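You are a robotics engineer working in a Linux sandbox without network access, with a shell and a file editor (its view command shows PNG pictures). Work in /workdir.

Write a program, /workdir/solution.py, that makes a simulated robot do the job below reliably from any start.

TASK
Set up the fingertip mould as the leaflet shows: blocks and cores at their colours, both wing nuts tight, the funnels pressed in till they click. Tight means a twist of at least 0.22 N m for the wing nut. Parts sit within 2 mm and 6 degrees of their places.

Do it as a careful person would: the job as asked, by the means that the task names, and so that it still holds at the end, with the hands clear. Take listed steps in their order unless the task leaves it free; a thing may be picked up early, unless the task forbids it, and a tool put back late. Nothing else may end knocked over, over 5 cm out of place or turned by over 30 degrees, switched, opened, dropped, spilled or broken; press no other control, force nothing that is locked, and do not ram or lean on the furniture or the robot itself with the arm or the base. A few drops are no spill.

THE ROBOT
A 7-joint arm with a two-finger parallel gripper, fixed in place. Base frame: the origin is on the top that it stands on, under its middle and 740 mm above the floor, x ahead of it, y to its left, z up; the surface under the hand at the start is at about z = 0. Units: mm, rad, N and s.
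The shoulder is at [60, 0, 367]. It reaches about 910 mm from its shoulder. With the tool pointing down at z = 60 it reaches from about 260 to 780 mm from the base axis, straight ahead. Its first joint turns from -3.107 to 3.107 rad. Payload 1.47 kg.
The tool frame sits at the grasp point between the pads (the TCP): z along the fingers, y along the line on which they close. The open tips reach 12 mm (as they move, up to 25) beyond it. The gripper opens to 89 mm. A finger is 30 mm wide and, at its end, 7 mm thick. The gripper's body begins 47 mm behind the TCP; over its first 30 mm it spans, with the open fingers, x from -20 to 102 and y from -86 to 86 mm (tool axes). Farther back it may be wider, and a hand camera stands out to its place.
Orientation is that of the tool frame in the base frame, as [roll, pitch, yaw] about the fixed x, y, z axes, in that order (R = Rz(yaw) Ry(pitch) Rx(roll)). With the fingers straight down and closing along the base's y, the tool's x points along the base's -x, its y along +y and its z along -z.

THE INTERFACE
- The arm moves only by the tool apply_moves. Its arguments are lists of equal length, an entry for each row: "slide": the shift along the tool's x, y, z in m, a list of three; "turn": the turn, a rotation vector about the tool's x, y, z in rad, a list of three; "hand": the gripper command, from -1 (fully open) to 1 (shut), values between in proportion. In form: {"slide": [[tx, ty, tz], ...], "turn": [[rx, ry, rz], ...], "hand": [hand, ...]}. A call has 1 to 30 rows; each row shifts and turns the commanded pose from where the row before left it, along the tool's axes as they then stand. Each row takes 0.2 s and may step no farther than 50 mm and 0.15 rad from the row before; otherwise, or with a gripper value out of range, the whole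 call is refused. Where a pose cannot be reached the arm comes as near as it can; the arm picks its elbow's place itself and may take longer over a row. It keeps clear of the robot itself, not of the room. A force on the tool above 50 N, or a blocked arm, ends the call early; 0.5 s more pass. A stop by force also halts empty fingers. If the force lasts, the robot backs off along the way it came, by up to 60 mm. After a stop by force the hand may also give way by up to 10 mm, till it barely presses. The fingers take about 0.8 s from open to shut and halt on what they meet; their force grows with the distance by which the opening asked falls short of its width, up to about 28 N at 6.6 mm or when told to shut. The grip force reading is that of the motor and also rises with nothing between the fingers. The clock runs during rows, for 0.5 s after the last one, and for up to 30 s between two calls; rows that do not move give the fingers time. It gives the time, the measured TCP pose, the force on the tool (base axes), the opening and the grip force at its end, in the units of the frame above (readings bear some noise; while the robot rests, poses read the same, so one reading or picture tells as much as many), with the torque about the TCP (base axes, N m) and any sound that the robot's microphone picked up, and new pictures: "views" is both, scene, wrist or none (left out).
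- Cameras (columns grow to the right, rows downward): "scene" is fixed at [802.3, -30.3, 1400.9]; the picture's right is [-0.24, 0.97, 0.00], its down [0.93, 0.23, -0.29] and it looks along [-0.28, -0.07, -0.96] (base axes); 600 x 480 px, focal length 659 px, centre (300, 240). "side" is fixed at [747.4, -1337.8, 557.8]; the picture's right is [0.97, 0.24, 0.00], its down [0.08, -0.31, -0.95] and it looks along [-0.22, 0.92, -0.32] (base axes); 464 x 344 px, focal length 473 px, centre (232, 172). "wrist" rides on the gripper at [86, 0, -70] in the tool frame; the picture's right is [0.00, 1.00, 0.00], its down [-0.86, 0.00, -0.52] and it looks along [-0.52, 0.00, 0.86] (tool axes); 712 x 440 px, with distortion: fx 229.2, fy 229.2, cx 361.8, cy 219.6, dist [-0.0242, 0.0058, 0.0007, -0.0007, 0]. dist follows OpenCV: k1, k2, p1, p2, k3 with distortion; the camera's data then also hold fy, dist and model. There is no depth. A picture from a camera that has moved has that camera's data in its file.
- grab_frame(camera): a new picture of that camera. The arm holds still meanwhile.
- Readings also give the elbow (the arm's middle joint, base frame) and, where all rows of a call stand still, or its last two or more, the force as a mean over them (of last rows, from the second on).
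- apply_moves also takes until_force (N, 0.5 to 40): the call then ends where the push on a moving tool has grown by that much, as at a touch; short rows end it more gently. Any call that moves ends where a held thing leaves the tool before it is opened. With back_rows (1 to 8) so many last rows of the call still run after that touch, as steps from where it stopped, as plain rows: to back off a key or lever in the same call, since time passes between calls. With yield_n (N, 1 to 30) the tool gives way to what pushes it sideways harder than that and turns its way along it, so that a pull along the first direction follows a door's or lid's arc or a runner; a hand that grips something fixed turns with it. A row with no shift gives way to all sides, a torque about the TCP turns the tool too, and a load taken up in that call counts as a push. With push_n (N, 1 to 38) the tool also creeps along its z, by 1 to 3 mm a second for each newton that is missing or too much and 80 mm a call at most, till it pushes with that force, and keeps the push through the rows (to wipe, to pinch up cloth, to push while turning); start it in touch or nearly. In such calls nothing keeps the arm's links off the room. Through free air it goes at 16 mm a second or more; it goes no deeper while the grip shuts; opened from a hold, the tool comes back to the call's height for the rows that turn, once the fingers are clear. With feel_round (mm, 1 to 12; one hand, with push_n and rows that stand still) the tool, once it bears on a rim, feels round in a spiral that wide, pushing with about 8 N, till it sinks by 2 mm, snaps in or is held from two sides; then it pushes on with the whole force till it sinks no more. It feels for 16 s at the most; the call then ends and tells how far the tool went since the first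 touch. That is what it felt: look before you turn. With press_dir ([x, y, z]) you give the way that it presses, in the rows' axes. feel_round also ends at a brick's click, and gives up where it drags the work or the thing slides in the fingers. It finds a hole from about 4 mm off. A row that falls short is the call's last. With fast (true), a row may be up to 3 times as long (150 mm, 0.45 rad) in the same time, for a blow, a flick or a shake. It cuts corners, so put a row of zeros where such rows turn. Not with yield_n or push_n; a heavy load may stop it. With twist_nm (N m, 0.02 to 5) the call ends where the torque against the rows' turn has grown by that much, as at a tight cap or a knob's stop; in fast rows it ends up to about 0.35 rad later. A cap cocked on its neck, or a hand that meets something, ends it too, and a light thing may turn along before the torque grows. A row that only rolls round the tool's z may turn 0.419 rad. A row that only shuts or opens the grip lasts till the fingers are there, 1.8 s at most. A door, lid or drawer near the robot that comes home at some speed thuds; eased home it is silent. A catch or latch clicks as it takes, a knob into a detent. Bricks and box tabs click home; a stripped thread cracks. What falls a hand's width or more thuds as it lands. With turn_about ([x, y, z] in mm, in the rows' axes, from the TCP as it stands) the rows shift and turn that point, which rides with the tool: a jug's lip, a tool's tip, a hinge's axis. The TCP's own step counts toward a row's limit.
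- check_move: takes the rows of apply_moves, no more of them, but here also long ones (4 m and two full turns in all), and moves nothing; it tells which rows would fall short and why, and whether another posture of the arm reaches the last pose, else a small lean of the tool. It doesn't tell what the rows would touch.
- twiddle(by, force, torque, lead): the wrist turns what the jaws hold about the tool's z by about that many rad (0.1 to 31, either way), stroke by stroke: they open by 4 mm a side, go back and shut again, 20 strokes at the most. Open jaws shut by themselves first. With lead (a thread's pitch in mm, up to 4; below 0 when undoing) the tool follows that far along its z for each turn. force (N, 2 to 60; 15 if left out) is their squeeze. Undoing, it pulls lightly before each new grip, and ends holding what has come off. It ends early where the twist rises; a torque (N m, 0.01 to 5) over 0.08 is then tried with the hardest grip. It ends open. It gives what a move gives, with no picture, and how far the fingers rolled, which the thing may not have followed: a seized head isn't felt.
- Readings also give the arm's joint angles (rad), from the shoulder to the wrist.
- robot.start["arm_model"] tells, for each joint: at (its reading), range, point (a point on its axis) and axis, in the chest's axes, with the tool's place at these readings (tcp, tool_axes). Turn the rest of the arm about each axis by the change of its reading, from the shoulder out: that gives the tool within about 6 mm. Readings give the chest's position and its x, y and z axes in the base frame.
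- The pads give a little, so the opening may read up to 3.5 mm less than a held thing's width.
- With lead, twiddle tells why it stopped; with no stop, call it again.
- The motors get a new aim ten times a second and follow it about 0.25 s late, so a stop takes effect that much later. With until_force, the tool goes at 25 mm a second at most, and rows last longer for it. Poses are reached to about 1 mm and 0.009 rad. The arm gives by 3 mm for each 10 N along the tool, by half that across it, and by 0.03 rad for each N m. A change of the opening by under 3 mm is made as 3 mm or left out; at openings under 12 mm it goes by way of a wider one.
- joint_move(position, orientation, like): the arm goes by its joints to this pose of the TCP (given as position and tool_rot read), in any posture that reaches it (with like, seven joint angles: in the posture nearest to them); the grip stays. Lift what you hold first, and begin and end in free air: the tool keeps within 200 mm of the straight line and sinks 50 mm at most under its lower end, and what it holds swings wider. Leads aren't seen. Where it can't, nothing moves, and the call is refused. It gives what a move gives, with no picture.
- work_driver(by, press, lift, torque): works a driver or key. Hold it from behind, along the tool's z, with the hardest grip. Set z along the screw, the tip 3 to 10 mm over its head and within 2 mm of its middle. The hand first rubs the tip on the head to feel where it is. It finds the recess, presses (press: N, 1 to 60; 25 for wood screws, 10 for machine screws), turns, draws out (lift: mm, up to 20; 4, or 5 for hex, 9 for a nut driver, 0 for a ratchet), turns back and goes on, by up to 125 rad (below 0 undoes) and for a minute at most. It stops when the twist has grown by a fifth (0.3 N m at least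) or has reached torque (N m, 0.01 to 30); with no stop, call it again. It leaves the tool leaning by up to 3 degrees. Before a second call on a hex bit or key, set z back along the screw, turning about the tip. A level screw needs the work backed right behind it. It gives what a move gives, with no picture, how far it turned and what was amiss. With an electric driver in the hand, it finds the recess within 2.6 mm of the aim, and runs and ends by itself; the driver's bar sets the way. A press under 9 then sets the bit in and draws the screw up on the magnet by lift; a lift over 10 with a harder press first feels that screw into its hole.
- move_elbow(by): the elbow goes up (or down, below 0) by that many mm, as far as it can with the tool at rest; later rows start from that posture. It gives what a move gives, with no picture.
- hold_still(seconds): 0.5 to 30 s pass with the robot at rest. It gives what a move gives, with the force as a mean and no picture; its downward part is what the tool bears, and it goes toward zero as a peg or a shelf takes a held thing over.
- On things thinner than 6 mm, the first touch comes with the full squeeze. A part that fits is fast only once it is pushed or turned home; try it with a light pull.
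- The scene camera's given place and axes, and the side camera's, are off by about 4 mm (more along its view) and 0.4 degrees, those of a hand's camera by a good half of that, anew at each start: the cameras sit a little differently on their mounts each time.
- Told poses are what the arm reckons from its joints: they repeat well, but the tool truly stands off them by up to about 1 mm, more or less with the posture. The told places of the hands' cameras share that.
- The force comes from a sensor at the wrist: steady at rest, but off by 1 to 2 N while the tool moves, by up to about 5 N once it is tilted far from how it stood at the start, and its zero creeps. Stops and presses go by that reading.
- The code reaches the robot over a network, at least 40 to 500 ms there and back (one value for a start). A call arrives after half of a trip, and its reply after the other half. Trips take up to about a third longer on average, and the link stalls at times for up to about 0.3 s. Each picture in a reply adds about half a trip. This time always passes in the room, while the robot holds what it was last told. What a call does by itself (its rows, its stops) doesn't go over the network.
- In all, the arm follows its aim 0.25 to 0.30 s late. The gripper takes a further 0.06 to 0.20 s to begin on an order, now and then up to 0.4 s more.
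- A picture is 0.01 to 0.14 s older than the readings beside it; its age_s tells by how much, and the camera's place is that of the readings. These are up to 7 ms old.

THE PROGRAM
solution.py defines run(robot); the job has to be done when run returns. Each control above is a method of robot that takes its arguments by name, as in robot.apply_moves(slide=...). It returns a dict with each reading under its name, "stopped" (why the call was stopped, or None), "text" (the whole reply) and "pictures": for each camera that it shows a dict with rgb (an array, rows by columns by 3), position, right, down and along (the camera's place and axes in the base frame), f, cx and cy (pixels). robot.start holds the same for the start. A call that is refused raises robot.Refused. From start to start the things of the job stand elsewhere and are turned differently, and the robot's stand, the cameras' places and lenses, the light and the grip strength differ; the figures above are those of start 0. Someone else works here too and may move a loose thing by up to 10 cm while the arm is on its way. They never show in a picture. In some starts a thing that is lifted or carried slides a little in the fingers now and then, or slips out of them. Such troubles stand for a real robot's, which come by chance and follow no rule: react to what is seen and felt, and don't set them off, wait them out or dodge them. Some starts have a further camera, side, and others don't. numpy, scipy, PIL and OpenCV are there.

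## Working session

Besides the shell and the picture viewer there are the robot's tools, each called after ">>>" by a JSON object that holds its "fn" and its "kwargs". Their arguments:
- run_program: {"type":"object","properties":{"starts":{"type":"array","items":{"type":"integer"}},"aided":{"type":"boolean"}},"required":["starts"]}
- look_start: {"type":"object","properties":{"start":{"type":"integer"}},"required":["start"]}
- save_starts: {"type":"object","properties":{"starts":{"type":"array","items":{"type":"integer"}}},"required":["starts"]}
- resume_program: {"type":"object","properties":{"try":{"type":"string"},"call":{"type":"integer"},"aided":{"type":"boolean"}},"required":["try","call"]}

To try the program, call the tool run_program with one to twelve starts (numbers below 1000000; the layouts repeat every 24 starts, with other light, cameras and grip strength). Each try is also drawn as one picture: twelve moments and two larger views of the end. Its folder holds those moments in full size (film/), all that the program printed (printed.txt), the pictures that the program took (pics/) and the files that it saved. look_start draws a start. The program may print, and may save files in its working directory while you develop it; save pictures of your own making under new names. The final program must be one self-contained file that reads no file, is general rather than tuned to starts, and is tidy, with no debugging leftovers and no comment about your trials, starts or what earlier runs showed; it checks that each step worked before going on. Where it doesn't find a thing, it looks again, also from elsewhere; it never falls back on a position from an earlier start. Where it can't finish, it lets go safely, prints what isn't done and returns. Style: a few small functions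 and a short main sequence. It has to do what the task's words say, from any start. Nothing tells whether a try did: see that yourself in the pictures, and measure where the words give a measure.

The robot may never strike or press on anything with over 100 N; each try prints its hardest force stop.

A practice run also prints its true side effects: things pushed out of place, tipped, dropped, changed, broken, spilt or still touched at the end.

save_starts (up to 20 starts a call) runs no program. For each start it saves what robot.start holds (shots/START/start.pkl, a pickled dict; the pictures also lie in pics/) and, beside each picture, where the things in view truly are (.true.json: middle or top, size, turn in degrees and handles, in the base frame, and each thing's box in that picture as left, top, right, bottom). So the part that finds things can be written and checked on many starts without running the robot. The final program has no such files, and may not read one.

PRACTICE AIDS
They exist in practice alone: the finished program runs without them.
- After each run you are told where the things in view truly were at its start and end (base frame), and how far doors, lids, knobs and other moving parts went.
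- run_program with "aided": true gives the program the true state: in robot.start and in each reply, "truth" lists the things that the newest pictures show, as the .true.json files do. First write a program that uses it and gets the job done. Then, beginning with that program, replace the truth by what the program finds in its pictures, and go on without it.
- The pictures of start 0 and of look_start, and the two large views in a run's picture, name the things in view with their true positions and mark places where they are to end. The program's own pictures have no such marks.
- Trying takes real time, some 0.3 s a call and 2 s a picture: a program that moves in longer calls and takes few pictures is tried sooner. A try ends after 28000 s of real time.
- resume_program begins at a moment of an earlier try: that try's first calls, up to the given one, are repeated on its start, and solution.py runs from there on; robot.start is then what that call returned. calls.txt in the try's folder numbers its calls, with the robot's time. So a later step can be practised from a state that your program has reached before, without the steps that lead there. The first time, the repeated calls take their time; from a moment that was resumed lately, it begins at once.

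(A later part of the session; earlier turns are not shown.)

```bash
cd /workdir/dev; cat src/5_arm.py src/6_bench.py src/7_planning.py
```

```text
# --------------------------------------------------------------------------------------- arm

class Arm:
    """The robot's controls, the pose that it is told to hold (aim), and what its last reply told."""

    def __init__(self, robot):
        self.robot, self.kinematics, self.load_width = robot, Kinematics(robot.start), None
        self.read(robot.start)
        self.aim, self.hand = self.pose, -1.0
        self.mount = inverse(self.pose) @ camera_pose(robot.start["pictures"]["wrist"])

    def read(self, reply):
        self.reply, self.width, self.torque = reply, reply["grip_width"], np.array(reply["wrist_torque"])
        self.joints, self.force = np.array(reply["joint angles"]), np.array(reply.get("mean force", reply["force"]))
        self.pose = shift(*reply["position"])
        self.pose[:3, :3] = Rotation.from_euler("xyz", reply["tool_rot"]).as_matrix()
        if self.load_width and (self.width < self.load_width - 4.5 or "left the tool" in reply["text"]):
            self.aim, self.load_width = self.pose, None
            raise Trouble("the part slipped out of the fingers")
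        return reply["stopped"]

    def send(self, slides, turns, **options):
        """Run rows, evened out to the steps that the robot keeps; tell why it stopped short, if it did."""
        slides, turns = (np.diff(np.cumsum(rows, 0).round(digits), axis=0, prepend=0) for rows, digits in ((slides, 1), (turns, 3)))
        return self.read(self.robot.apply_moves(slide=(slides / 1000).tolist(), turn=turns.tolist(),
                                                hand=[self.hand] * len(slides), **options))

    def move(self, target, step=30.0, angle=0.12, **options):
        """Go straight to a pose."""
        start, twist = self.aim, offset(self.aim, target)
        count = int(max(norm(twist[:3]) / step, norm(twist[3:]) / angle)) + 1
        rows = [twist.reshape(2, 3) @ nudge(start, twist * k / count)[:3, :3] / count for k in range(count)]
        self.aim = target
        for i in range(0, count, 30):
            if self.send(*np.stack(rows[i:i + 30], 1), **options):
                weights = twist * [1, 1, 1, 2500, 2500, 2500]
                self.aim = nudge(start, twist * (offset(start, self.pose) @ weights) / (twist @ weights + 1e-9))
                break
        if "now the measured one" in self.reply["text"] or norm(offset(self.aim, self.pose) * [1, 1, 1, 100, 100, 100]) > 8:
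            self.aim = self.pose
        return self.reply["stopped"]

    def roll(self, angle, step, torque):
        """Turn the hand about its own axis, but no farther than till it meets that torque."""
        count = int(abs(angle) / step) + 1
        stopped = self.send(np.zeros((count, 3)), [Z * angle / count] * count, twist_nm=torque)
        self.aim = self.pose if stopped else self.aim @ turn(Z * angle)
        return stopped

    def stay(self, rows=1, **options):
        stopped = self.send(np.zeros((rows, 3)), np.zeros((rows, 3)), **options)
        if stopped:
            self.aim = self.pose
        return stopped

    def open_to(self, width):
        self.hand, self.load_width = float(np.clip(1 - 2 * width / FULL_WIDTH, -1, 1)), None
        self.stay()

    def hop(self, joints):
        """Go by the joints to this posture; tell whether the robot would."""
        tool = self.kinematics.forward(joints)[2]
        angles = Rotation.from_matrix(tool[:3, :3]).as_euler("xyz")
        try:
            stopped = self.read(self.robot.joint_move(position=tool[:3, 3].tolist(), orientation=angles.tolist(),
                                                      like=joints.tolist()))
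        except self.robot.Refused:
            return False
        self.aim = self.pose if stopped else tool
        if stopped:
            raise Trouble(f"the arm was stopped on its way ({stopped})")
        return True

    def swing(self, joints, splits=3):
        """Turn the joints evenly to this posture, in hops over which the tool goes nearly straight."""
        places = self.kinematics.forward(np.linspace(self.joints, joints, 9))[2][:, :3, 3]
        if (norm(places - np.linspace(places[0], places[-1], 9)).max() > 130
                or places[:, 2].min() < min(places[[0, -1], 2]) - 30):
            return self.swing((self.joints + joints) / 2, splits) and self.swing(joints, splits)
        if self.hop(joints):
            return True
        if splits == 0:
            self.kinematics.refused.append(joints)
            return False
        return self.swing((self.joints + joints) / 2, splits - 1) and self.swing(joints, splits - 1)

    def travel(self, joints, space):
        """Go to this posture on a free way; tell whether the arm got there."""
        route = space.route(self.joints, joints, self.width)
        return route is not None and all(self.swing(via) for via in route)

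    def look(self):
        """A picture from the hand's camera."""
        self.stay(views="wrist")
        boxes = hand_boxes(self.width)[:-2]
        hand = Thing("hand", Shape([box(*(limits + [[-1], [1]]).T) for limits in boxes], spacing=99), self.pose)
        return View(self.reply["pictures"]["wrist"], self.pose, self.mount, [hand])

    def overview(self):
        """A picture from the fixed camera above the table."""
        picture = self.robot.grab_frame(camera="scene")["pictures"]["scene"]
        return View(picture, np.eye(4), camera_pose(picture))
# ------------------------------------------------------------------------------------- bench

def mould_guesses(view, count=4, cell=4.0):
    """Likely poses of the mould: where it and its two racks show grey against the table."""
    xs, ys = np.arange(-200, 1100, cell), np.arange(-950, 750, cell)
    spots = np.stack(np.meshgrid(xs, ys, [15.0]), -1)[:, :, 0]
    pixels = view.project(spots).astype(np.float32)
    plan = cv2.remap(view.masks["grey"] - view.masks["table"], pixels, None, cv2.INTER_LINEAR)
    half, guesses = int(400 / cell), []
    for yaw in np.arange(0, 360, 3) * DEG:
        template = np.zeros((2 * half + 1,) * 2, np.float32)
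        for grow, value in ((28, -1), (0, 1)):
            for length, width, x, y, weight in ((280, 90, 0, 0, 0.6), (180, 26, -285, 20, 1.3), (160, 26, 275, 20, 1.3)):
                corners = carry(turn(Z * yaw), oblong(length + grow, width + grow, 0, x, y))[:, :2] / cell + half
                cv2.fillConvexPoly(template, np.round(corners * 16).astype(np.int32), value * (weight if value > 0 else 1), shift=4)
        _, score, _, (i, j) = cv2.minMaxLoc(cv2.filter2D(plan, -1, template, borderType=cv2.BORDER_CONSTANT))
        guesses.append((score, shift(xs[i], ys[j]) @ turn(Z * yaw)))
    best = []
    for _, pose in sorted(guesses, key=lambda guess: -guess[0]):
        if all(norm(offset(pose, other) * [1, 1, 1, 0, 0, 200]) > 60 for other in best):
            best.append(pose)
    return best[:count]


class Bench:
    """What stands where, and the looking that finds it out."""

    def __init__(self, arm):
        self.arm = arm
        self.mould, self.board = Thing("mould", MOULD), Thing("leaflet", BOARD)
        self.frame = [Thing("stand", shape, np.eye(4), "any") for shape in (STAND, PEDESTAL, COLUMN, POLE)]
        self.fixtures, self.easel, self.labels = [], [], []
        self.blocks = [new_part(BLOCK_KINDS[colour], colour) for colour in COLOURS]
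        self.cores = [new_part(CORE_KIND, colour) for colour in COLOURS]
        self.plate, self.bar = new_part(PLATE_KIND, "grey"), new_part(BAR_KIND, "black")
        self.nuts = [new_part(NUT_KIND, "yellow") for _ in STUDS]
        self.funnels = [new_part(FUNNEL_KIND, "cream") for _ in STATIONS]
        self.parts = [self.plate, self.bar, *self.blocks, *self.cores, *self.nuts, *self.funnels]

    def set_mould(self, pose):
        """Place the mould, and with it the racks and rests of its work station."""
        self.mould.pose = pose
        self.fixtures = [self.mould] + [Thing(name, shape, pose @ shift(x, y)) for name, shape, x, y in (
            ("core rack", CORE_RACK, -285, 20), ("funnel rack", FUNNEL_RACK, 275, 20),
            ("plate rests", RESTS, -200, 115), ("bar rests", RESTS, 200, 115))]
        leaflets = [pose @ shift(x, 252) for x in (-90, 90)] if self.board.pose is None else [self.board.pose]
        self.easel = [Thing("leaflet", shape, at, "any") for at in leaflets for shape in (EASEL, BEHIND_EASEL)]

    def things(self, *but):
        return [thing for thing in self.frame + self.fixtures + self.labels + self.easel + self.parts
                if thing.pose is not None and thing not in but]

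    def space(self, *but, load=None):
        return Space(self.arm.kinematics, self.things(*but), load)

    def peer(self, target, distance, earlier=(), lean=0.0):
        """Take a picture of a place from about that far, from another side than the earlier views."""
        arm, space, options = self.arm, self.space(), []
        aim = CAMERA + distance * np.array([-np.sin(14 * DEG), 0, np.cos(14 * DEG)])
        around = target + ring(25, 5, corners=8)
        for yaw, tilt in product(np.arange(0, 360, 30) * DEG, np.array([-25, 0, 20, 40]) * DEG):
            tool = shift(*target) @ turn(Z * yaw) @ turn(Y * (PI + tilt)) @ shift(*-aim)
            postures, eye = arm.kinematics.postures(tool), carry(tool, CAMERA)
            if len(postures) and tool[2, 3] > 55:
                costs = arm.kinematics.strain(postures) + 0.25 * norm(postures - arm.joints)
                same_side = sum(max(0, 0.2 + unit(eye - target)[:2] @ unit(view.eye - target)[:2] * 2
                                    + tool[:3, 1] @ view.pose[:3, 0] / 2) for view in earlier)
                hidden = np.any([thing.hides(around, eye) for thing in self.frame + self.easel], 0).mean()
                options.append((costs.min() + 3 * same_side + 3 * abs(tilt - lean) + 15 * hidden, postures[costs.argmin()]))
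        for _, joints in sorted(options, key=lambda option: option[0]):
            if space.room(joints, FULL_WIDTH) > 25 and arm.travel(joints, space):
                return arm.look()
        raise Trouble("there is no way to look at the table")

    def find_mould(self):
        """Find the mould from above, confirm it with the hand's camera, and calibrate that camera on it."""
        arm = self.arm
        for aside in (0.0, 0.9, -1.8, 0.9):
            if aside:
                arm.swing(arm.joints + aside * np.eye(7)[0])
            for guess in mould_guesses(arm.overview(), 2):
                self.set_mould(guess)
                views = [self.peer(self.mould.middle * [1, 1, 0], 340)]
                self.mould.pose = mould_guesses(views[0], 1)[0]
                if fit(self.mould, views, [8, 8, 4, 0.005, 0.005, 0.04]) > 0.4:
                    self.set_mould(self.mould.pose)
                    return views
        raise Trouble("the mould was not found")

    def calibrate(self, views):
        """Fit the mould's pose and the hand camera's true place on its mount to these views."""
        for reaches in ((18, 8, 4, 3), (2, 1.5, 1.5)):
            fit(self.mould, views, [5, 5, 1.5, 0.002, 0.002, 0.02], reaches=reaches,
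                camera_spread=np.array([3, 3, 4, 0.005, 0.005, 0.005]))
        self.set_mould(self.mould.pose)

    def survey(self, views):
        """Look at the mould from near, and at both ends of the work station from two sides."""
        for x, lean in ((-70, 20), (70, -25), (70, 20), (-70, -25)):
            views.append(self.peer(carry(self.mould.pose, X * x), 240, views[-2:], lean * DEG))
        self.calibrate(views)
        for x in (-300, 300):
            views.append(self.peer(carry(self.mould.pose, [x, -40, 0]), 340))
            views.append(self.peer(carry(self.mould.pose, [x, -40, 0]), 340, views[-1:]))
        self.calibrate(views)
        return views

    def read_labels(self, views):
        """Which colour each station of the mould has."""
        self.labels = []
        for x in STATIONS:
            spots = carry(self.mould.pose, box(x + np.array([-9, 0, 9]), [-39.5], [8]))
            votes = {colour: sum(sample(view.masks[colour], view.project(spots)[None])[0] @ view.sees(spots, [self.mould])
                                 for view in views) for colour in COLOURS}
            self.labels.append(Thing("label", LABEL, self.mould.pose @ shift(x), max(votes, key=votes.get)))
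        if len({label.colour for label in self.labels}) < len(COLOURS):
            raise Trouble("the colours on the mould could not be read")

    def find_leaflet(self, views):
        boards = [Thing("leaflet", BOARD, self.mould.pose @ shift(x, 267), "grey") for x in range(-96, 97, 12)]
        shares = [fit(board, views, [8, 10, 1, 0.001, 0.001, 0.05], self.frame, (10, 6, 4, 3, 2)) for board in boards]
        if max(shares) > 0.68:
            self.board = boards[np.argmax(shares)]
            self.set_mould(self.mould.pose)

    def take_stock(self, views):
        """Find in the views the parts whose places are not known."""
        for part, x in ((self.plate, -200), (self.bar, 200)):
            if part.pose is None:
                part.pose = self.mould.pose @ shift(x, 115, 12)
                if not self.confirm(part, views_of(part.middle, views, self.frame + self.easel)):
                    part.pose = None
                else:
                    lay_flat(part)
        spots = carry(self.mould.pose, level_grid((0, 0), 560, 340, 4))
        for part in self.parts:
            if part.pose is None:
                part.pose = locate(part, views, self.things(), spots)

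    def confirm(self, part, views, spread=(5, 5, 1.5, 0.02, 0.02, 0.08)):
        """Refine a part's pose from the views if they show it about there; tell whether they do."""
        there = part.at(part.pose)
        if views and fit(there, views, spread, self.things(part)) > 0.45:
            part.pose = there.pose
            return True
        return False

    def search(self, part):
        """Look all over the table for a part."""
        views = []
        for x, y in ((0, -120), (-300, -120), (-300, 90), (0, 90), (300, 90), (300, -120)):
            views += [self.peer(carry(self.mould.pose, [x, y, 0]), 320, lean=20 * DEG)]
            views += [self.peer(carry(self.mould.pose, [x, y, 0]), 320, views[-1:])]
            part.pose = locate(part, views, self.things(part), carry(self.mould.pose, level_grid((0, 0), 640, 420, 4)))
            if part.pose is not None:
                return
        raise Trouble(f"the {part.name} was not found")

    def inspect(self, part):
        """Find out from near and from two sides how a part and its neighbours lie."""
        for _ in range(4):
            if part.pose is None:
                self.search(part)
            place, distance = part.middle * [1, 1, 0], 170 + part.shape.radius
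            views = [self.peer(place, distance)]
            views += [self.peer(place, distance, views)]
            part.pose = locate(part, views, self.things(part), level_grid(place, 200, 200, 4))
            if part.pose is not None and norm((part.middle - place)[:2]) < 45:
                break
        else:
            raise Trouble(f"the {part.name} could not be made out")
        for other in self.parts:
            if other is not part and not other.placed and other.pose is not None and norm(other.middle - place) < 110:
                if not self.confirm(other, views, (1.5, 1.5, 0.5, 0.02, 0.02, 0.04)):
                    found = locate(other, views, self.things(other), level_grid(place, 200, 200, 4))
                    other.pose = other.pose if found is None else found
# ---------------------------------------------------------------------------------- planning

SIDESTEPS, DEPTHS = np.arange(-12, 12.1, 2), np.arange(-12, 27, 0.5)
APPROACH, MOST_LEAN = 60.0, 64 * DEG


@dataclass(eq=False)
class Goal:
    """Where a part is to be let go, and from how far above it comes down."""
    pose: np.ndarray
    rise: float = 25.0
    cost: float = 0.0


@dataclass
class Plan:
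    """One way to take a part to a goal; grasp is the tool's pose in the part's frame."""
    cost: float
    grasp: np.ndarray
    width: float
    opening: float
    release: float
    goal: Goal


def grips(part):
    """Frames in the part from which fingers may close on it: on a pinch's patch, leaning about its axis."""
    for pinch, side, angle in product(part.kind.pinches, (1, -1), np.arange(0, 360, 7.5) * DEG):
        frame = shift(*pinch.patch.mean(0))
        frame[:3, :3] = np.column_stack([np.cross(side * pinch.axis, -pinch.up), side * pinch.axis, -pinch.up])
        yield pinch, frame @ turn(Y * angle)


def lean_cost(tool):
    """Upright is best for the hand; leaning, it does best with the camera on top and the fingers level."""
    lean = np.arccos(np.clip(-tool[2, 2], -1, 1))
    if lean > MOST_LEAN or abs(tool[2, 1]) > 0.55:
        return np.inf
    return 0.3 * lean + 0.8 * lean ** 2 + 0.6 * min(0, tool[2, 0]) ** 2 + 4 * tool[2, 1] ** 2


def hold_costs(pinch, frame):
    """How poorly the pads cover the patch, for each sidestep and depth of the fingers."""
    x, _, z = carry(inverse(frame), pinch.patch).T

    def cover(edge):
        return ((15 - abs(x - SIDESTEPS[:, None])) / edge).clip(0, 1) @ ((DEPTHS[:, None] - z) / edge).clip(0, 1).T / len(x)

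    firm, centred = np.minimum(cover(4.5) / pinch.enough, 1), np.minimum(cover(11) / pinch.enough, 1.3)
    return np.where(firm > 0.5, 6 * (1 - firm) + 1.3 - centred + 0.002 * SIDESTEPS[:, None] ** 2 + 0.005 * DEPTHS, np.inf)


def swept_boxes(width, opening, inner_margin=1.3):
    """The room that the hand needs as it closes, with safety margins, measured from its fingertips."""
    boxes = hand_boxes(opening)
    boxes[:8, 1, 2] += fingertip(width) - fingertip(opening)
    boxes += np.array([1.3, 1.3, 2, 2, 3, 3, 4, 4, 6, 6, 6])[:, None, None] * [[-1], [1]] - Z * fingertip(width)
    boxes[0:6:2, 0, 1], boxes[1:6:2, 1, 1] = width / 2 - inner_margin, inner_margin - width / 2
    return boxes


def free_depths(points, frame, boxes, table=True):
    """For each sidestep and depth, whether the boxes can come in along the frame's z without meeting a point."""
    local, limit = carry(inverse(frame), points), np.full(len(SIDESTEPS), np.inf)
    if table:
        limit = (Space.heights(frame, boxes).min() + SIDESTEPS * frame[2, 0] - 0.3) / -frame[2, 2]
    for low, high in boxes:
        x, _, z = local[((local > low + [SIDESTEPS[0], 0, -APPROACH]) & (local < high + [SIDESTEPS[-1], 0, DEPTHS[-1]])).all(1)].T
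        x = x - SIDESTEPS[:, None]
        limit = np.minimum(limit, np.where((x > low[0]) & (x < high[0]), z - high[2], np.inf).min(1, initial=np.inf))
    return DEPTHS <= limit[:, None]


def opening_costs(space, frame, width, margins):
    """For each sidestep and depth, the cost of the widest of these finger margins that is free, and that opening."""
    points = space.near(frame[:3, 3], 270)
    costs, openings = np.full((2, len(SIDESTEPS), len(DEPTHS)), np.inf)
    for margin, cost in margins:
        free = free_depths(points, frame, swept_boxes(width, width + 2 * margin)) & (cost < costs)
        costs[free], openings[free] = cost, width + 2 * margin
    return costs, openings


def pick_path(tool):
    return [tool, tool @ shift(z=-APPROACH)]


def place_path(tool, rise):
    return [tool, tool @ shift(z=-APPROACH), shift(z=rise) @ tool]


def plan_transfer(part, goals, space, extra_cost=lambda grasp: 0.0):
    """The best way to take the part to one of the goals without a regrasp, or None."""
    options = [(lean_cost(part.pose @ frame) + lean_cost(goal.pose @ frame) + goal.cost, index, pinch, frame, goal)
               for index, (pinch, frame) in enumerate(grips(part)) if lean_cost(part.pose @ frame) < np.inf
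               for goal in goals]
    picks, best, least = {}, None, 16.0
    for cost, index, pinch, frame, goal in sorted(options, key=lambda option: option[0]):
        if cost > least:
            break
        if index not in picks:
            costs, openings = opening_costs(space, part.pose @ frame, pinch.width, ((8, 0), (5, 0.4), (2.5, 1.5)))
            costs[~free_depths(part.shape.cloud, frame, swept_boxes(pinch.width, pinch.width + 16, -0.5), False)] = np.inf
            costs += hold_costs(pinch, frame)
            strain = space.posture(pick_path(part.pose @ frame @ shift(z=-12)))[0] if costs.min() < np.inf else np.inf
            picks[index] = costs, openings, strain
        costs, openings, strain = picks[index]
        if cost + costs.min() + strain > least:
            continue
        if cost + costs.min() + strain + space.posture([goal.pose @ frame @ shift(z=-12)])[0] > least:
            continue
        release_costs, releases = opening_costs(space, goal.pose @ frame, pinch.width, ((5, 0), (2.5, 0.6)))
        costs = costs + release_costs
        i, j = np.unravel_index(costs.argmin(), costs.shape)
        grasp = frame @ shift(SIDESTEPS[i], 0, DEPTHS[j] - fingertip(pinch.width))
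        cost += costs[i, j] + extra_cost(grasp)
        if cost + strain < least + 1:
            cost += space.posture(pick_path(part.pose @ grasp))[0] + space.posture(place_path(goal.pose @ grasp, goal.rise))[0]
            if cost < least:
                best, least = Plan(cost, grasp, pinch.width, openings[i, j], releases[i, j], goal), cost
    return best


def around(pose, count):
    """The pose in so many headings about its own z."""
    return [pose @ turn(Z * 2 * PI * k / count) for k in range(count)]


def staging_goals(part, space, mould):
    """Poses on open spots of the table from which the part is easier to take: upright, or with its top to the robot."""
    spots = carry(mould.pose, box(np.arange(-400, 401, 20), np.arange(-250, -79, 20), [0])) * [1, 1, 0]
    room = cKDTree(space.points[space.points[:, 2] < 150] * [1, 1, 0]).query(spots)[0] - part.shape.radius
    reach = norm(spots - space.kinematics.shoulder * [1, 1, 0])
    costs = np.where(room > 15, np.maximum(0, 1 - room / 90) ** 2 * 5 + ((reach - 430) / 130) ** 2 + norm(spots - part.middle) / 900, np.inf)
    goals = []
    for _ in range(2):
        spot = spots[costs.argmin()]
        inward = unit((space.kinematics.shoulder - spot) * [1, 1, 0])
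        for (tilt, cost), yaw, drop in product(part.kind.stages, np.arange(0, 360, 30) * DEG, (0, 5)):
            pose = shift(*spot) @ turn(Z * yaw) @ shift(z=drop) @ resting(part.shape, (*tilt, 1, 0))[0]
            goals += [Goal(same, cost=costs.min() + cost + 0.25 * drop + (1 - pose[:3, 2] @ inward if max(tilt) > 45 else 0))
                      for same in around(pose, min(2, part.kind.turns))]
        costs[norm(spots - spot) < 150] = np.inf
    return [goal for goal in goals if goal.cost < np.inf]


def way_out(space, tool, width):
    """Poses that lift the hand and its load clear: straight up if possible, else with a step to the side."""
    def cost(path):
        steps = np.vstack([np.linspace(a, b, 4)[1:] for a, b in zip([np.zeros(3)] + path, path)])
        squeeze = sum(max(0, min(6, step[2] / 3) - space.hand_room(shift(*step) @ tool, width)) for step in steps)
        return squeeze + norm(path[1] - path[0]) / 10 + (100 if len(space.kinematics.postures(shift(*path[-1]) @ tool)) == 0 else 0)

    sides = [np.zeros(3)] + [side for length in (20, 40, 65) for side in ring(length, 0, corners=8)]
    paths = [[Z * up, Z * up + side, Z * 45 + side] for side in sides for up in (24, 12, 3)]
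    best = paths[0] if cost(paths[0]) < 2 else min(paths, key=cost)
    return [shift(*step) @ tool for step in (best if best[1][:2].any() else best[2:])]
```

```bash
cd /workdir/dev; cat src/8_skills.py src/9_job.py; echo -----; cat trace.py; echo -----; cat e4.py; echo -----; cat e5.py; echo -----; cat t3.py; echo ----; cat off.py; echo ---; cat vis.py; cat lg.sh; cat truth.py
```

```text
# ------------------------------------------------------------------------------------ skills

def distance(part, pose, other):
    """How far the part's corners lie apart in two poses, at most."""
    return norm(carry(pose, part.shape.corners) - carry(other, part.shape.corners)).max()


class Hand:
    """Picking parts up and putting them down.

    held is the pose of the part in the tool's frame, and sighted the pose that suits its picture there best;
    a slide in the fingers is told by how the latter changes. origin is where the part was taken from.
    """

    def __init__(self, arm, bench):
        self.arm, self.bench = arm, bench
        self.part = self.held = self.sighted = self.origin = self.plan = None
        self.engaged = False

    def space(self):
        return self.bench.space(self.part, load=self.part and self.part.at(self.held))

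    def reach(self, path):
        """Bring the tool to the last pose of a path, in a posture that suits all of it."""
        space = self.space()
        _, joints = space.posture(path, self.arm.joints)
        if joints is None or not self.arm.travel(joints, space):
            raise Trouble("there is no free way for the arm")

    def choose(self, part, goals):
        """The plan that takes the part to a goal, or else to a place where it can be taken better."""
        space = self.bench.space(part)
        plan = plan_transfer(part, goals, space)
        if plan is None or plan.cost > 9:
            plans = [plan, plan_transfer(part, staging_goals(part, space, self.bench.mould), space)]
            plan = min(filter(None, plans), key=lambda plan: plan.cost, default=None)
        if plan is None:
            raise Trouble(f"there is no way to take the {part.name}")
        return plan

    def fetch(self, part, goals):
        """Get the part into the fingers so that it can go to one of the goals, with regrasps on the way if need be."""
        for _ in range(7):
            self.bench.inspect(part)
            self.plan = self.choose(part, goals)
            if self.approach(part):
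                self.pick(part)
                if self.plan.goal in goals:
                    return
                self.set_down()
        raise Trouble(f"the {part.name} could not be taken")

    def approach(self, part):
        """Bring the open fingers before the part; tell whether a look from there shows it still in its place."""
        self.arm.open_to(self.plan.opening)
        self.reach(pick_path(part.pose @ self.plan.grasp))
        before = part.pose
        seen = self.bench.confirm(part, [self.arm.look()], (3, 3, 0.4, 0.01, 0.01, 0.05))
        lay_flat(part)
        return seen and distance(part, before, part.pose) < 3

    def pick(self, part):
        arm, tool, self.engaged = self.arm, part.pose @ self.plan.grasp, True
        arm.move(tool @ shift(z=-40))
        if arm.move(tool, step=8, until_force=6) and norm(offset(arm.pose, tool)[:3]) > 2.5:
            raise Trouble(f"the fingers met something beside the {part.name}")
        arm.open_to(0)
        if not -4.5 < arm.width - self.plan.width < 2:
            raise Trouble(f"the fingers missed the {part.name}")
        self.part, self.origin, self.held, arm.load_width = part, part.pose, inverse(self.plan.grasp), arm.width
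        self.sighted = self.held
        self.check_hold((0.7, 0.2, 0.7, 0.005, 0.02, 0.005))
        for pose in way_out(self.space(), arm.aim, arm.width):
            if arm.move(pose, step=10, until_force=20):
                raise Trouble(f"the {part.name} is caught")

    def check_hold(self, leeway=(0.15, 0.15, 0.15, 0.001, 0.001, 0.001)):
        """Look whether the part has moved in the fingers by more than the leeway, and return that view."""
        arm, view = self.arm, self.arm.look()
        frame = arm.pose @ shift(z=fingertip(arm.width) - 8)
        still, slid = (self.part.at(arm.pose @ self.sighted) for _ in range(2))
        if (fit(still, [view], leeway, frame=frame, reaches=(3, 2, 1.5)) + 0.12
                < fit(slid, [view], [2, 0.2, 4, 0.01, 0.1, 0.01], frame=frame, reaches=(14, 6, 4, 3, 2, 1.5))):
            self.held, still = inverse(arm.pose) @ slid.pose @ inverse(self.sighted) @ self.held, slid
        self.sighted = inverse(arm.pose) @ still.pose
        return view

    def hover(self, support=None):
        """Bring the part above its goal and line it up by sight; return the tool's pose for the goal."""
        goal = self.plan.goal
        self.reach(place_path(goal.pose @ inverse(self.held), goal.rise))
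        view, pose = self.check_hold(), goal.pose
        if support:
            seen = support.at(support.pose)
            if fit(seen, [view], [1, 1, 0.4, 0.001, 0.001, 0.002], self.bench.things(support), (4, 3, 2, 1.5)) > 0.4:
                pose = seen.pose @ inverse(support.pose) @ pose
        return pose @ inverse(self.held)

    def lower(self, tool, start, end=-2.5, force=6.0):
        """Go gently down between two heights above a pose, till something is felt; tell the height reached."""
        self.arm.move(shift(z=start) @ tool, step=6, until_force=force + 4)
        if not self.arm.reply["stopped"]:
            self.arm.move(shift(z=end) @ tool, step=1.5, until_force=force)
        return self.arm.pose[2, 3] - tool[2, 3]

    def set_down(self):
        """Put the part down at the plan's goal, on the open table."""
        self.lower(self.hover(), 6, force=4.0)
        self.let_go()

    def let_go(self):
        """Open the fingers and draw them back."""
        arm = self.arm
        if self.part:
            self.part.pose, self.part = arm.pose @ self.held, None
        arm.open_to(self.plan.release)
        arm.move(arm.aim @ shift(z=-APPROACH), step=15)
        self.engaged = False

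    def recover(self):
        """After a trouble: put back what is still held, and get the empty hand clear."""
        arm = self.arm
        if arm.load_width:
            self.plan.goal = Goal(self.origin, 45)
            arm.move(shift(z=45) @ arm.aim, step=10, until_force=20)
            self.set_down()
        elif self.engaged:
            if self.part:
                self.part.pose, self.part = arm.pose @ self.held, None
            arm.open_to(self.plan.opening)
            arm.move(arm.aim @ shift(z=-APPROACH), step=15, until_force=15)
            self.engaged = False
# --------------------------------------------------------------------------------------- job

NUT_GRIP, NUT_OPENING, PITCH = 103.0, 51.0, 1.25


class Job:
    """The steps of the leaflet."""

    def __init__(self, robot):
        self.arm = Arm(robot)
        self.bench = Bench(self.arm)
        self.hand = Hand(self.arm, self.bench)

    def persist(self, step, part, *details):
        """Do a step with a part, beginning it anew after a trouble."""
        for _ in range(6):
            try:
                self.hand.recover()
                step(part, *details)
                part.placed = True
                return
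            except Trouble as trouble:
                print(f"{part.name}: {trouble}")
        raise Trouble(f"the {part.name} is not in its place")

    def thread(self, support, depth):
        """Bring the held part into the mouth of its place, which lies depth above the goal; return the tool's goal."""
        arm, hand = self.arm, self.hand
        for _ in range(3):
            tool = hand.hover(support)
            arm.move(shift(z=depth + 8) @ tool)
            if hand.lower(tool, depth + 3, depth - 5) > depth - 3.5:
                arm.stay(3, push_n=9, feel_round=3, press_dir=(-Z @ arm.aim[:3, :3]).tolist())
                arm.aim = arm.pose
            if arm.pose[2, 3] - tool[2, 3] < depth - 3.5:
                return shift(z=tool[2, 3] - arm.aim[2, 3]) @ arm.aim
            arm.move(shift(z=12) @ arm.aim)
        raise Trouble("it did not go in")

    def seat(self, part, support, place, depth):
        """Lower a part into its place on a support; depth is how far above that place it begins to engage."""
        arm, hand = self.arm, self.hand
        hand.fetch(part, [Goal(pose, depth + 16) for pose in around(support.pose @ place, 12 if part.kind is NUT_KIND else part.kind.turns)])
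        tool = self.thread(support, depth)
        hand.lower(tool, min(4, arm.pose[2, 3] - tool[2, 3]), force=8.0)
        hand.let_go()
        self.bench.confirm(part, [arm.look()], (1.5, 1.5, 0.5, 0.005, 0.005, 0.02))

    def astride(self, nut):
        """The two poses of the tool in which the fingers stand beside the wings of a nut on its stud."""
        place = shift(*nut.pose[:2, 3], self.bench.mould.pose[2, 3] + NUT_GRIP)
        return around(place @ turn(Z * heading(nut.pose[:3, 0])) @ turn(Y * PI), 2)

    def straddle(self, nut):
        """Set the open fingers round a nut on its stud."""
        arm, hand = self.arm, self.hand
        arm.open_to(NUT_OPENING)
        tool = min(self.astride(nut), key=lambda tool: hand.space().posture(pick_path(tool), arm.joints)[0])
        hand.reach(pick_path(tool))
        if arm.move(tool, step=10, until_force=8):
            raise Trouble("the fingers met something beside the wing nut")

    def stroke(self, nut, angle, step, torque):
        """Take a new grip on the nut and turn it by up to that angle; tell how far it went."""
        arm = self.arm
        arm.open_to(NUT_OPENING)
        arm.move(min(self.astride(nut), key=lambda tool: norm(offset(arm.aim, tool))))
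        if arm.joints[6] > 1.2 and arm.roll(-PI, 0.4, 0.2):
            raise Trouble("the fingers caught on the wing nut")
        arm.open_to(0)
        if not 13 < arm.width < 24:
            raise Trouble("the fingers missed the nut")
        start = heading(arm.pose[:3, 0])
        arm.roll(min(angle, 2.0 - arm.joints[6], 30 * step - 0.01, 4), step, torque)
        turned = (start - heading(arm.pose[:3, 0]) + 1) % (2 * PI) - 1
        nut.pose = nut.pose @ turn(-Z * turned) @ shift(z=-turned * PITCH / (2 * PI))
        return turned
-----
import pickle as _pk, time as _time
_LOG=open('calls.log','w')
def note(*a): print('  #',*a,file=_LOG,flush=True)
class Trace:
    "dev only: logs every call"
    def __init__(s, robot):
        s.r=robot; s.start=robot.start; s.Refused=robot.Refused; s.n=0; s.q=robot.start['joint angles']; Trace.last=s; s.pk=open('replies.pkl','wb'); _pk.dump(('start',{},robot.start),s.pk)
    def __getattr__(s,name):
        f=getattr(s.r,name)
        def call(**kw):
            s.n+=1; short={k:v for k,v in kw.items() if k not in('slide','turn','hand','position','orientation','like','camera','views')}
            if 'slide' in kw:
                short.update(n=len(kw['slide']),d=(np.sum(kw['slide'],0)*1000).round(1).tolist(),h=round(kw['hand'][-1],2))
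                t=np.sum(kw['turn'],0).round(3)
                if abs(t).max()>.004: short['t']=t.tolist()
            short=' '.join(f'{k}={np.round(v,2).tolist()}' for k,v in short.items()).replace(', ',',')
            try: r=f(**kw)
            except Exception as e:
                print(s.n,name,short,'REFUSED',e,np.round(kw.get('like',0),2),'from',s.q,file=_LOG,flush=True); raise
            skip=('clock','position','tool_rot','force:','wrist_torque','grip_width','grasp_force','joint angles','elbow','chest','joints allow','taken')
            extra=[l for l in r['text'].split('\n') if not l.startswith(skip)]
            print(s.n,name[:5],short,'->',*[str(r[k]).replace(' ','') for k in('position','force','wrist_torque','grip_width') if k in r],extra if extra else '',file=_LOG,flush=True)
            _pk.dump((name,kw,r),s.pk); s.pk.flush(); Trace.last=s; s.q=r.get('joint angles',s.q)
            return r
        return call
np.set_printoptions(precision=2,suppress=True,linewidth=170)
_fit=fit; _FITS=open('fits.pkl','wb'); _QUIET=[0]
def fit(thing,views,spread,others=(),reaches=(8,4,3,2,1.5),frame=None,**kw):
    p0=thing.pose; m0=thing.middle; q=_fit(thing,views,spread,others,reaches,frame,**kw)
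    if not _QUIET[0] and thing.name!='leaflet':
        R=np.eye(3) if frame is None else frame[:3,:3]
        note('fit',thing.name,round(q,2),(thing.middle-m0)@R,offset(p0,thing.pose)[3:]@R/DEG)
        _pk.dump((Trace.last.n,thing.name,p0,thing.pose,q),_FITS); _FITS.flush()
    return q
_locate=locate
def locate(part,*a):
    _QUIET[0]=1; r=_locate(part,*a); _QUIET[0]=0
    note('locate',part.name,None if r is None else (part.at(r).middle,round(np.degrees(np.arccos(np.clip(r[2,2],-1,1)))))); return r
_plan=plan_transfer
def plan_transfer(part,goals,*a,**k):
    t=_time.time(); p=_plan(part,goals,*a,**k); ang=lambda t: round(np.degrees(np.arccos(min(1,-t[2,2])))*(1 if t[2,0]>0 else -1))
    note('plan',part.name,len(goals),p and f'cost {p.cost:.1f} w{p.width} open{p.opening} rel{p.release} lean {ang(part.pose@p.grasp)},{ang(p.goal.pose@p.grasp)} tcp{p.grasp[:3,3]}',f'{_time.time()-t:.1f}s'); return p
def dump(b,name='state.pkl'):
    _pk.dump(dict(mould=b.mould.pose,board=b.board.pose,fix=b.arm.mount,parts=[(p.pose,p.placed) for p in b.parts],labels=[l.colour for l in b.labels],call=Trace.last.n,hand=b.arm.hand),open(name,'wb'))
def load(b,path):
    c=_pk.load(open(path,'rb')); b.board.pose=c['board']; b.set_mould(c['mould']); b.arm.mount[:]=c['fix']; b.arm.hand=c['hand']
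    b.labels=[Thing('label',LABEL,b.mould.pose@shift(x),k) for x,k in zip(STATIONS,c['labels'])]
    for p,(q,pl) in zip(b.parts,c['parts']): p.pose,p.placed=q,pl
-----
def run(robot):
    t=_time.time(); robot=Trace(robot); j=Job(robot); b=j.bench
    V=b.survey(b.find_mould()); b.read_labels(V); b.find_leaflet(V); b.take_stock(V); dump(b,'s0.pkl')
    jobs=[(p,b.mould,shift(x,0,8),16) for p,x in zip(b.blocks,STATIONS)]+[(b.plate,b.mould,shift(0,0,44),44)]+[(p,b.plate,shift(x,-7,-22),30) for p,x in zip(b.cores,STATIONS)]
    jobs+=[(b.bar,b.mould,shift(0,-7,63),25)]
    for k,(p,sup,at,depth) in enumerate(jobs):
        note('=====',p.name); j.persist(j.seat,p,sup,at,depth)
        print(p.name,(inverse(b.mould.pose)@p.pose)[:3,3],Trace.last.n,round(_time.time()-t)); dump(b,f's{k+1}.pkl')
-----
def tr(arm,name='nut'):
    arm.stay(views='wrist')
    note(*[(t['centre'],t['yaw'],t['tilt'],t['foot_top_z']) for t in arm.reply['truth'] if (name in t['name'] or 'bar' in t['name']) and t['centre'][2]>50])
def run(robot):
    robot=Trace(robot); j=Job(robot); b=j.bench; arm,hand=j.arm,j.hand
    load(b,'/workdir/runs/021_start8/s8.pkl')
    b.bar.pose=b.mould.pose@shift(0,-7,64)
    f=b.funnels[0]; note('===== funnel')
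    hand.fetch(f,[Goal(p,23) for p in around(b.mould.pose@shift(0,14,45),12)])
    tool=hand.hover(b.plate); arm.move(shift(z=14)@tool); h=hand.lower(tool,10,0,6); note('height',h); tr(arm,'funnel')
    hand.let_go(); tr(arm,'funnel')
    dump(b,'f0.pkl')
    arm.open_to(0)
    tools=around(b.mould.pose@shift(0,14,102+fingertip(0))@turn(Y*PI),4)
    tool=min(tools,key=lambda t:hand.space().posture(pick_path(t),arm.joints)[0]); hand.reach(pick_path(tool))
    arm.move(shift(z=12)@tool); arm.move(shift(z=-3)@tool,step=1.5,until_force=3); tr(arm,'funnel')
    for k in range(14):
        arm.move(arm.aim@shift(z=1))
        if abs(arm.force[2])>38: break
    tr(arm,'funnel'); arm.move(arm.aim@shift(z=-60)); tr(arm,'funnel')
    for nut,x in zip(b.nuts,STUDS):
        note('=====',nut.name); j.persist(j.seat,nut,b.mould,shift(x,-7,81),7); tr(arm)
        nut.pose=b.mould.pose@shift(x,-7,81.2)@turn(Z*heading((inverse(b.mould.pose)@nut.pose)[:3,0]))
    def leave(): arm.open_to(51); arm.move(arm.aim@shift(z=-60))
    for nut in b.nuts:
        j.straddle(nut); left=11.4*PI
        while left>0.1:
            left-=j.stroke(nut,left,0.3,0.3)
            if arm.reply['stopped']: break
        tr(arm)
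        if nut is b.nuts[0]: leave()
    def tighten(nut,t):
        for k in range(6):
            a=j.stroke(nut,PI,0.06,t); note('turned',a)
            if arm.reply['stopped']: break
        tr(arm)
    A,B=b.nuts
    tighten(B,0.15); leave(); j.straddle(A); tighten(A,0.32); tighten(A,0.32); leave(); j.straddle(B); tighten(B,0.32); tighten(B,0.32); leave()
    dump(b,'n3.pkl')
    j.straddle(B)
    for t in (0.4,0.5,0.6,0.7,0.8,1.0,1.2): tighten(B,t)
    leave(); j.straddle(A); tighten(A,0.25)
-----
"kinematic dry run of the whole job"
from off import *
import time, sol
from multiprocessing import Pool
cv2.setNumThreads(1)
F=pickle.load(open('found.pkl','rb')); CAL=pickle.load(open('cals.pkl','rb'))
def bench(s):
    a=Arm.__new__(Arm); a.kinematics=Kinematics(truth.start(s)); b=Bench(a); b.board.pose=F[s][1]; b.set_mould(CAL[s]['mould'])
    for p,q in zip(b.parts,F[s][0]): p.pose=q
    return b
def ang(t): return np.degrees(np.arccos(-t[2,2]))*(1 if t[2,0]>0 else -1)
def one(s):
    b=bench(s); M=b.mould.pose; out=f'{s}:'; t0=time.time()
    jobs=[(p,shift(x,0,8),36,(0,)) for p,x in zip(b.blocks,STATIONS)]+[(b.plate,shift(0,0,44),62,(0,))]+[(p,shift(x,-7,22),46,(0,)) for p,x in zip(b.cores,STATIONS)]
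    jobs+=[(b.bar,shift(0,-7,64),40,(0,))]+[(p,shift(x,-7,81),23,(0,)) for p,x in zip(b.nuts,STUDS)]+[(p,shift(x,14,45),25,(0,)) for p,x in zip(b.funnels,STATIONS)]
    for p,at,rise,drops in jobs:
        if p.pose is None: continue
        out+=f' |{p.kind.name.split()[-1][:2]}'
        goals=[Goal(g,rise) for g in around(M@at,12 if p.kind is NUT_KIND else p.kind.turns)]
        for k in range(4):
            level_roll(p); sp=b.space(p); pl=plan_transfer(p,goals,sp); tag=''
            if pl is None or (pl.cost>9 and k==0):
                st=plan_transfer(p,staging_goals(p,sp,b.mould),sp)
                if st is not None and (pl is None or st.cost<pl.cost): pl=st; tag='s'
            if pl is None: out+=' FAIL'; break
            out+=f' {tag}{pl.cost:.1f}'+(f'({ang(p.pose@pl.grasp):.0f},{ang(pl.goal.pose@pl.grasp):.0f})' if max(abs(ang(p.pose@pl.grasp)),abs(ang(pl.goal.pose@pl.grasp)))>5 else '')
            p.pose=pl.goal.pose
            if not tag: break
            p.pose=shift(z=-p.cloud[:,2].min())@p.pose
        p.pose=M@at
    print(out,round(time.time()-t0),flush=True)
if __name__=='__main__': Pool(2).map(one,[int(a) for a in sys.argv[1:]] or range(24),1)
----
"offline helpers"
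import pickle, glob, numpy as np, cv2, sys
sys.path.insert(0,'/workdir/dev')
from sol import *
import vis, truth
np.set_printoptions(precision=3,suppress=True,linewidth=160)
def replies(run):
    f=open((glob.glob(f'/workdir/runs/{run}*')[0] if not run.startswith('/') else run)+'/replies.pkl','rb'); out=[]
    while True:
        try: out.append(pickle.load(f))
        except EOFError: break
    for l in open(f.name.replace('replies.pkl','calls.log')):
        if 'REFUSED' in l: out.insert(int(l.split()[0]),('refused',{},{}))
    return out
def pose_of(r):
    p=shift(*r['position']); p[:3,:3]=Rotation.from_euler('xyz',r['tool_rot']).as_matrix(); return p
def hand_thing(pose,width):
    boxes = hand_boxes(width)[:-2]
    return Thing("hand", Shape([box(*(limits + [[-1], [1]]).T) for limits in boxes], spacing=99), pose)
def wviews(run,fix=None):
    V=[]; last=None; R=replies(run)
    if fix is None: fix=inverse(pose_of(R[0][2]))@camera_pose(R[0][2]['pictures']['wrist'])
    for i,(n,kw,r) in enumerate(R):
        if 'position' in r: last=r
        if n!='start' and 'wrist' in r.get('pictures',{}):
            v=View(r['pictures']['wrist'],pose_of(last),fix,[hand_thing(pose_of(last),last['grip_width'])]); v.call=i; v.tool=pose_of(last); v.truth=r.get('truth'); v.width=last['grip_width']; V.append(v)
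    return V
def draw(view,things,z=2,crop=None,others=None,gain=1.0):
    im=cv2.resize(np.clip(view.rgb*gain,0,255).astype(np.uint8),None,fx=z,fy=z,interpolation=cv2.INTER_CUBIC)
    for t in things:
        if t.pose is None: continue
        _,px,_,c=outline(view,t,[o for o in (things if others is None else others) if o is not t and o.pose is not None])
        for p in px: cv2.circle(im,(int(round((p[0]+.5)*z*16-8)),int(round((p[1]+.5)*z*16-8))),10 if z>2 else 6,(255,0,255),-1,shift=4)
    if crop is not None:
        c=view.project(np.array(crop[0],float)); h=crop[1]
        im=cv2.getRectSubPix(im,(int(2*h*z),int(2*h*z)),(float(c[0]*z),float(c[1]*z)))
    return im
def survey(s):
    c=pickle.load(open('/workdir/dev/cals.pkl','rb'))[s]; V=wviews(c['run'],c['fix']); b=Bench(None); b.set_mould(c['mould']); return b,V
def maskim(v):
    im=np.full(v.rgb.shape,110,np.uint8)
    for k,c in dict(table=(150,130,90),grey=(0,160,120),white=(255,255,255),black=(0,0,0),red=(255,0,0),yellow=(255,255,0),blue=(0,0,255)).items():
        if k in v.masks: im[v.masks[k]>0]=c
    return im
def closeups(run):
    c=pickle.load(open(glob.glob(f'/workdir/runs/{run}*')[0]+'/cal.pkl','rb')); V=wviews(run,c['fix']); b=Bench(None); b.set_mould(c['mould'])
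    for p,q in zip(b.parts,c['parts']): p.pose=q
    return b,{i:[V[k] for k in ks] for i,ks in c['idx'].items()}
def zoom(view,things,P,half=45,z=4,gain=1.0):
    c=np.round(view.project(np.array(P,float)))-half
    im=cv2.warpAffine(np.clip(view.rgb*gain,0,255).astype(np.uint8),np.array([[1/z,0,c[0]],[0,1/z,c[1]]]),(2*half*z,2*half*z),flags=cv2.INTER_CUBIC|cv2.WARP_INVERSE_MAP)
    for t in things:
        for p in (outline(view,t,[o for o in things if o is not t])[1]-c)*z: cv2.circle(im,(int(p[0]*16),int(p[1]*16)),12,(0,255,0) if t.colour=='red' else (255,0,255),-1,cv2.LINE_AA,shift=4)
    return im
def fits(run):
    f=open(glob.glob(f'/workdir/runs/{run}*')[0]+'/fits.pkl','rb'); out=[]
    while True:
        try: out.append(pickle.load(f))
        except EOFError: return out
def state(run,name): return pickle.load(open(glob.glob(f'/workdir/runs/{run}*')[0]+f'/{name}.pkl','rb'))
---
import numpy as np, cv2, pickle
def camR(c): return np.array([c['right'],c['down'],c['along']],float)
def proj(c,P):
    P=np.asarray(P,float); q=(P-c['position'])@camR(c).T
    x,y=q[...,0]/q[...,2],q[...,1]/q[...,2]
    if 'dist' in c:
        k1,k2,p1,p2,k3=c['dist']; r2=x*x+y*y; d=1+k1*r2+k2*r2*r2+k3*r2**3
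        x,y=x*d+2*p1*x*y+p2*(r2+2*x*x), y*d+p1*(r2+2*y*y)+2*p2*x*y
    return np.stack([c['f']*x+c['cx'],c.get('fy',c['f'])*y+c['cy']],-1)
def plane(c,o,ex,ey,xr,yr,s,off=-0.5):
    "picture resampled on a plane; columns along ex, rows along -ey"
    xs=np.arange(xr[0],xr[1],1/s); ys=np.arange(yr[1],yr[0],-1/s)
    P=np.asarray(o,float)+xs[None,:,None]*np.asarray(ex,float)+ys[:,None,None]*np.asarray(ey,float)
    uv=(proj(c,P)+off).astype(np.float32)
    return cv2.remap(c['rgb'],uv[...,0],uv[...,1],cv2.INTER_CUBIC)
def grid(im,xr,yr,s,step=10,lines=False):
    im=im.copy()
    for x in range(int(np.ceil(xr[0]/step))*step,xr[1],step):
        X=int(round((x-xr[0])*s)); cv2.line(im,(X,0),(X,8),(255,0,255),1); cv2.putText(im,str(x),(X+2,20),0,0.35,(255,0,255),1)
        for y in range(int(np.ceil(yr[0]/step))*step,yr[1],step):
            Y=int(round((yr[1]-y)*s)); cv2.circle(im,(X,Y),1,(255,0,255),-1)
    for y in range(int(np.ceil(yr[0]/step))*step,yr[1],step):
        Y=int(round((yr[1]-y)*s)); cv2.putText(im,str(y),(2,Y-2),0,0.35,(255,0,255),1)
    return im
def save(name,ims,cols=1):
    if not isinstance(ims,list): ims=[ims]
    h=max(i.shape[0] for i in ims); w=max(i.shape[1] for i in ims)
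    ims=[np.pad(i if i.ndim==3 else np.dstack([i]*3),((0,h-i.shape[0]),(0,w-i.shape[1]),(0,0))) for i in ims]
    while len(ims)%cols: ims.append(np.zeros_like(ims[0]))
    cv2.imwrite('/workdir/view/'+name+'.png',np.vstack([np.hstack(ims[i:i+cols]) for i in range(0,len(ims),cols)])[...,::-1])
def crop(c,P,half,z):
    u,v=proj(c,P); im=cv2.getRectSubPix(c['rgb'],(2*half,2*half),(float(u),float(v)))
    return cv2.resize(im,None,fx=z,fy=z,interpolation=cv2.INTER_CUBIC)
#!/bin/bash
# lg.sh run : condensed call log
cat /workdir/runs/$1*/calls.log | sed 's/the commanded pose.*//; s/d=.0.0,0.0,0.0. //; s/.mean force[^]]*\].//; s/stopped in row/stop/; s/the force on the tool changed by as much as was asked//; s/the torque grew by the amount asked//; s/apply //; s/\.0,/,/g; s/\.0\]/]/g; s/array//' | cut -c1-190
import pickle, json, glob, numpy as np
def things(s):
    T={}
    for f in glob.glob(f'/workdir/shots/{s}/pics/*.true.json'):
        for t in json.load(open(f))['things']: T[(t['name'],tuple(t['centre']))]=t
    return list(T.values())
def start(s): return pickle.load(open(f'/workdir/shots/{s}/start.pkl','rb'))
def mould(s):
    b=[t for t in things(s) if t['name']=='keeper bar'][0]; a=np.radians(b['yaw'])
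    u=np.array([np.cos(a),np.sin(a)]); v=np.array([-u[1],u[0]])
    return np.array(b['centre'][:2])-200*u-115*v,u,v,b['yaw']
```

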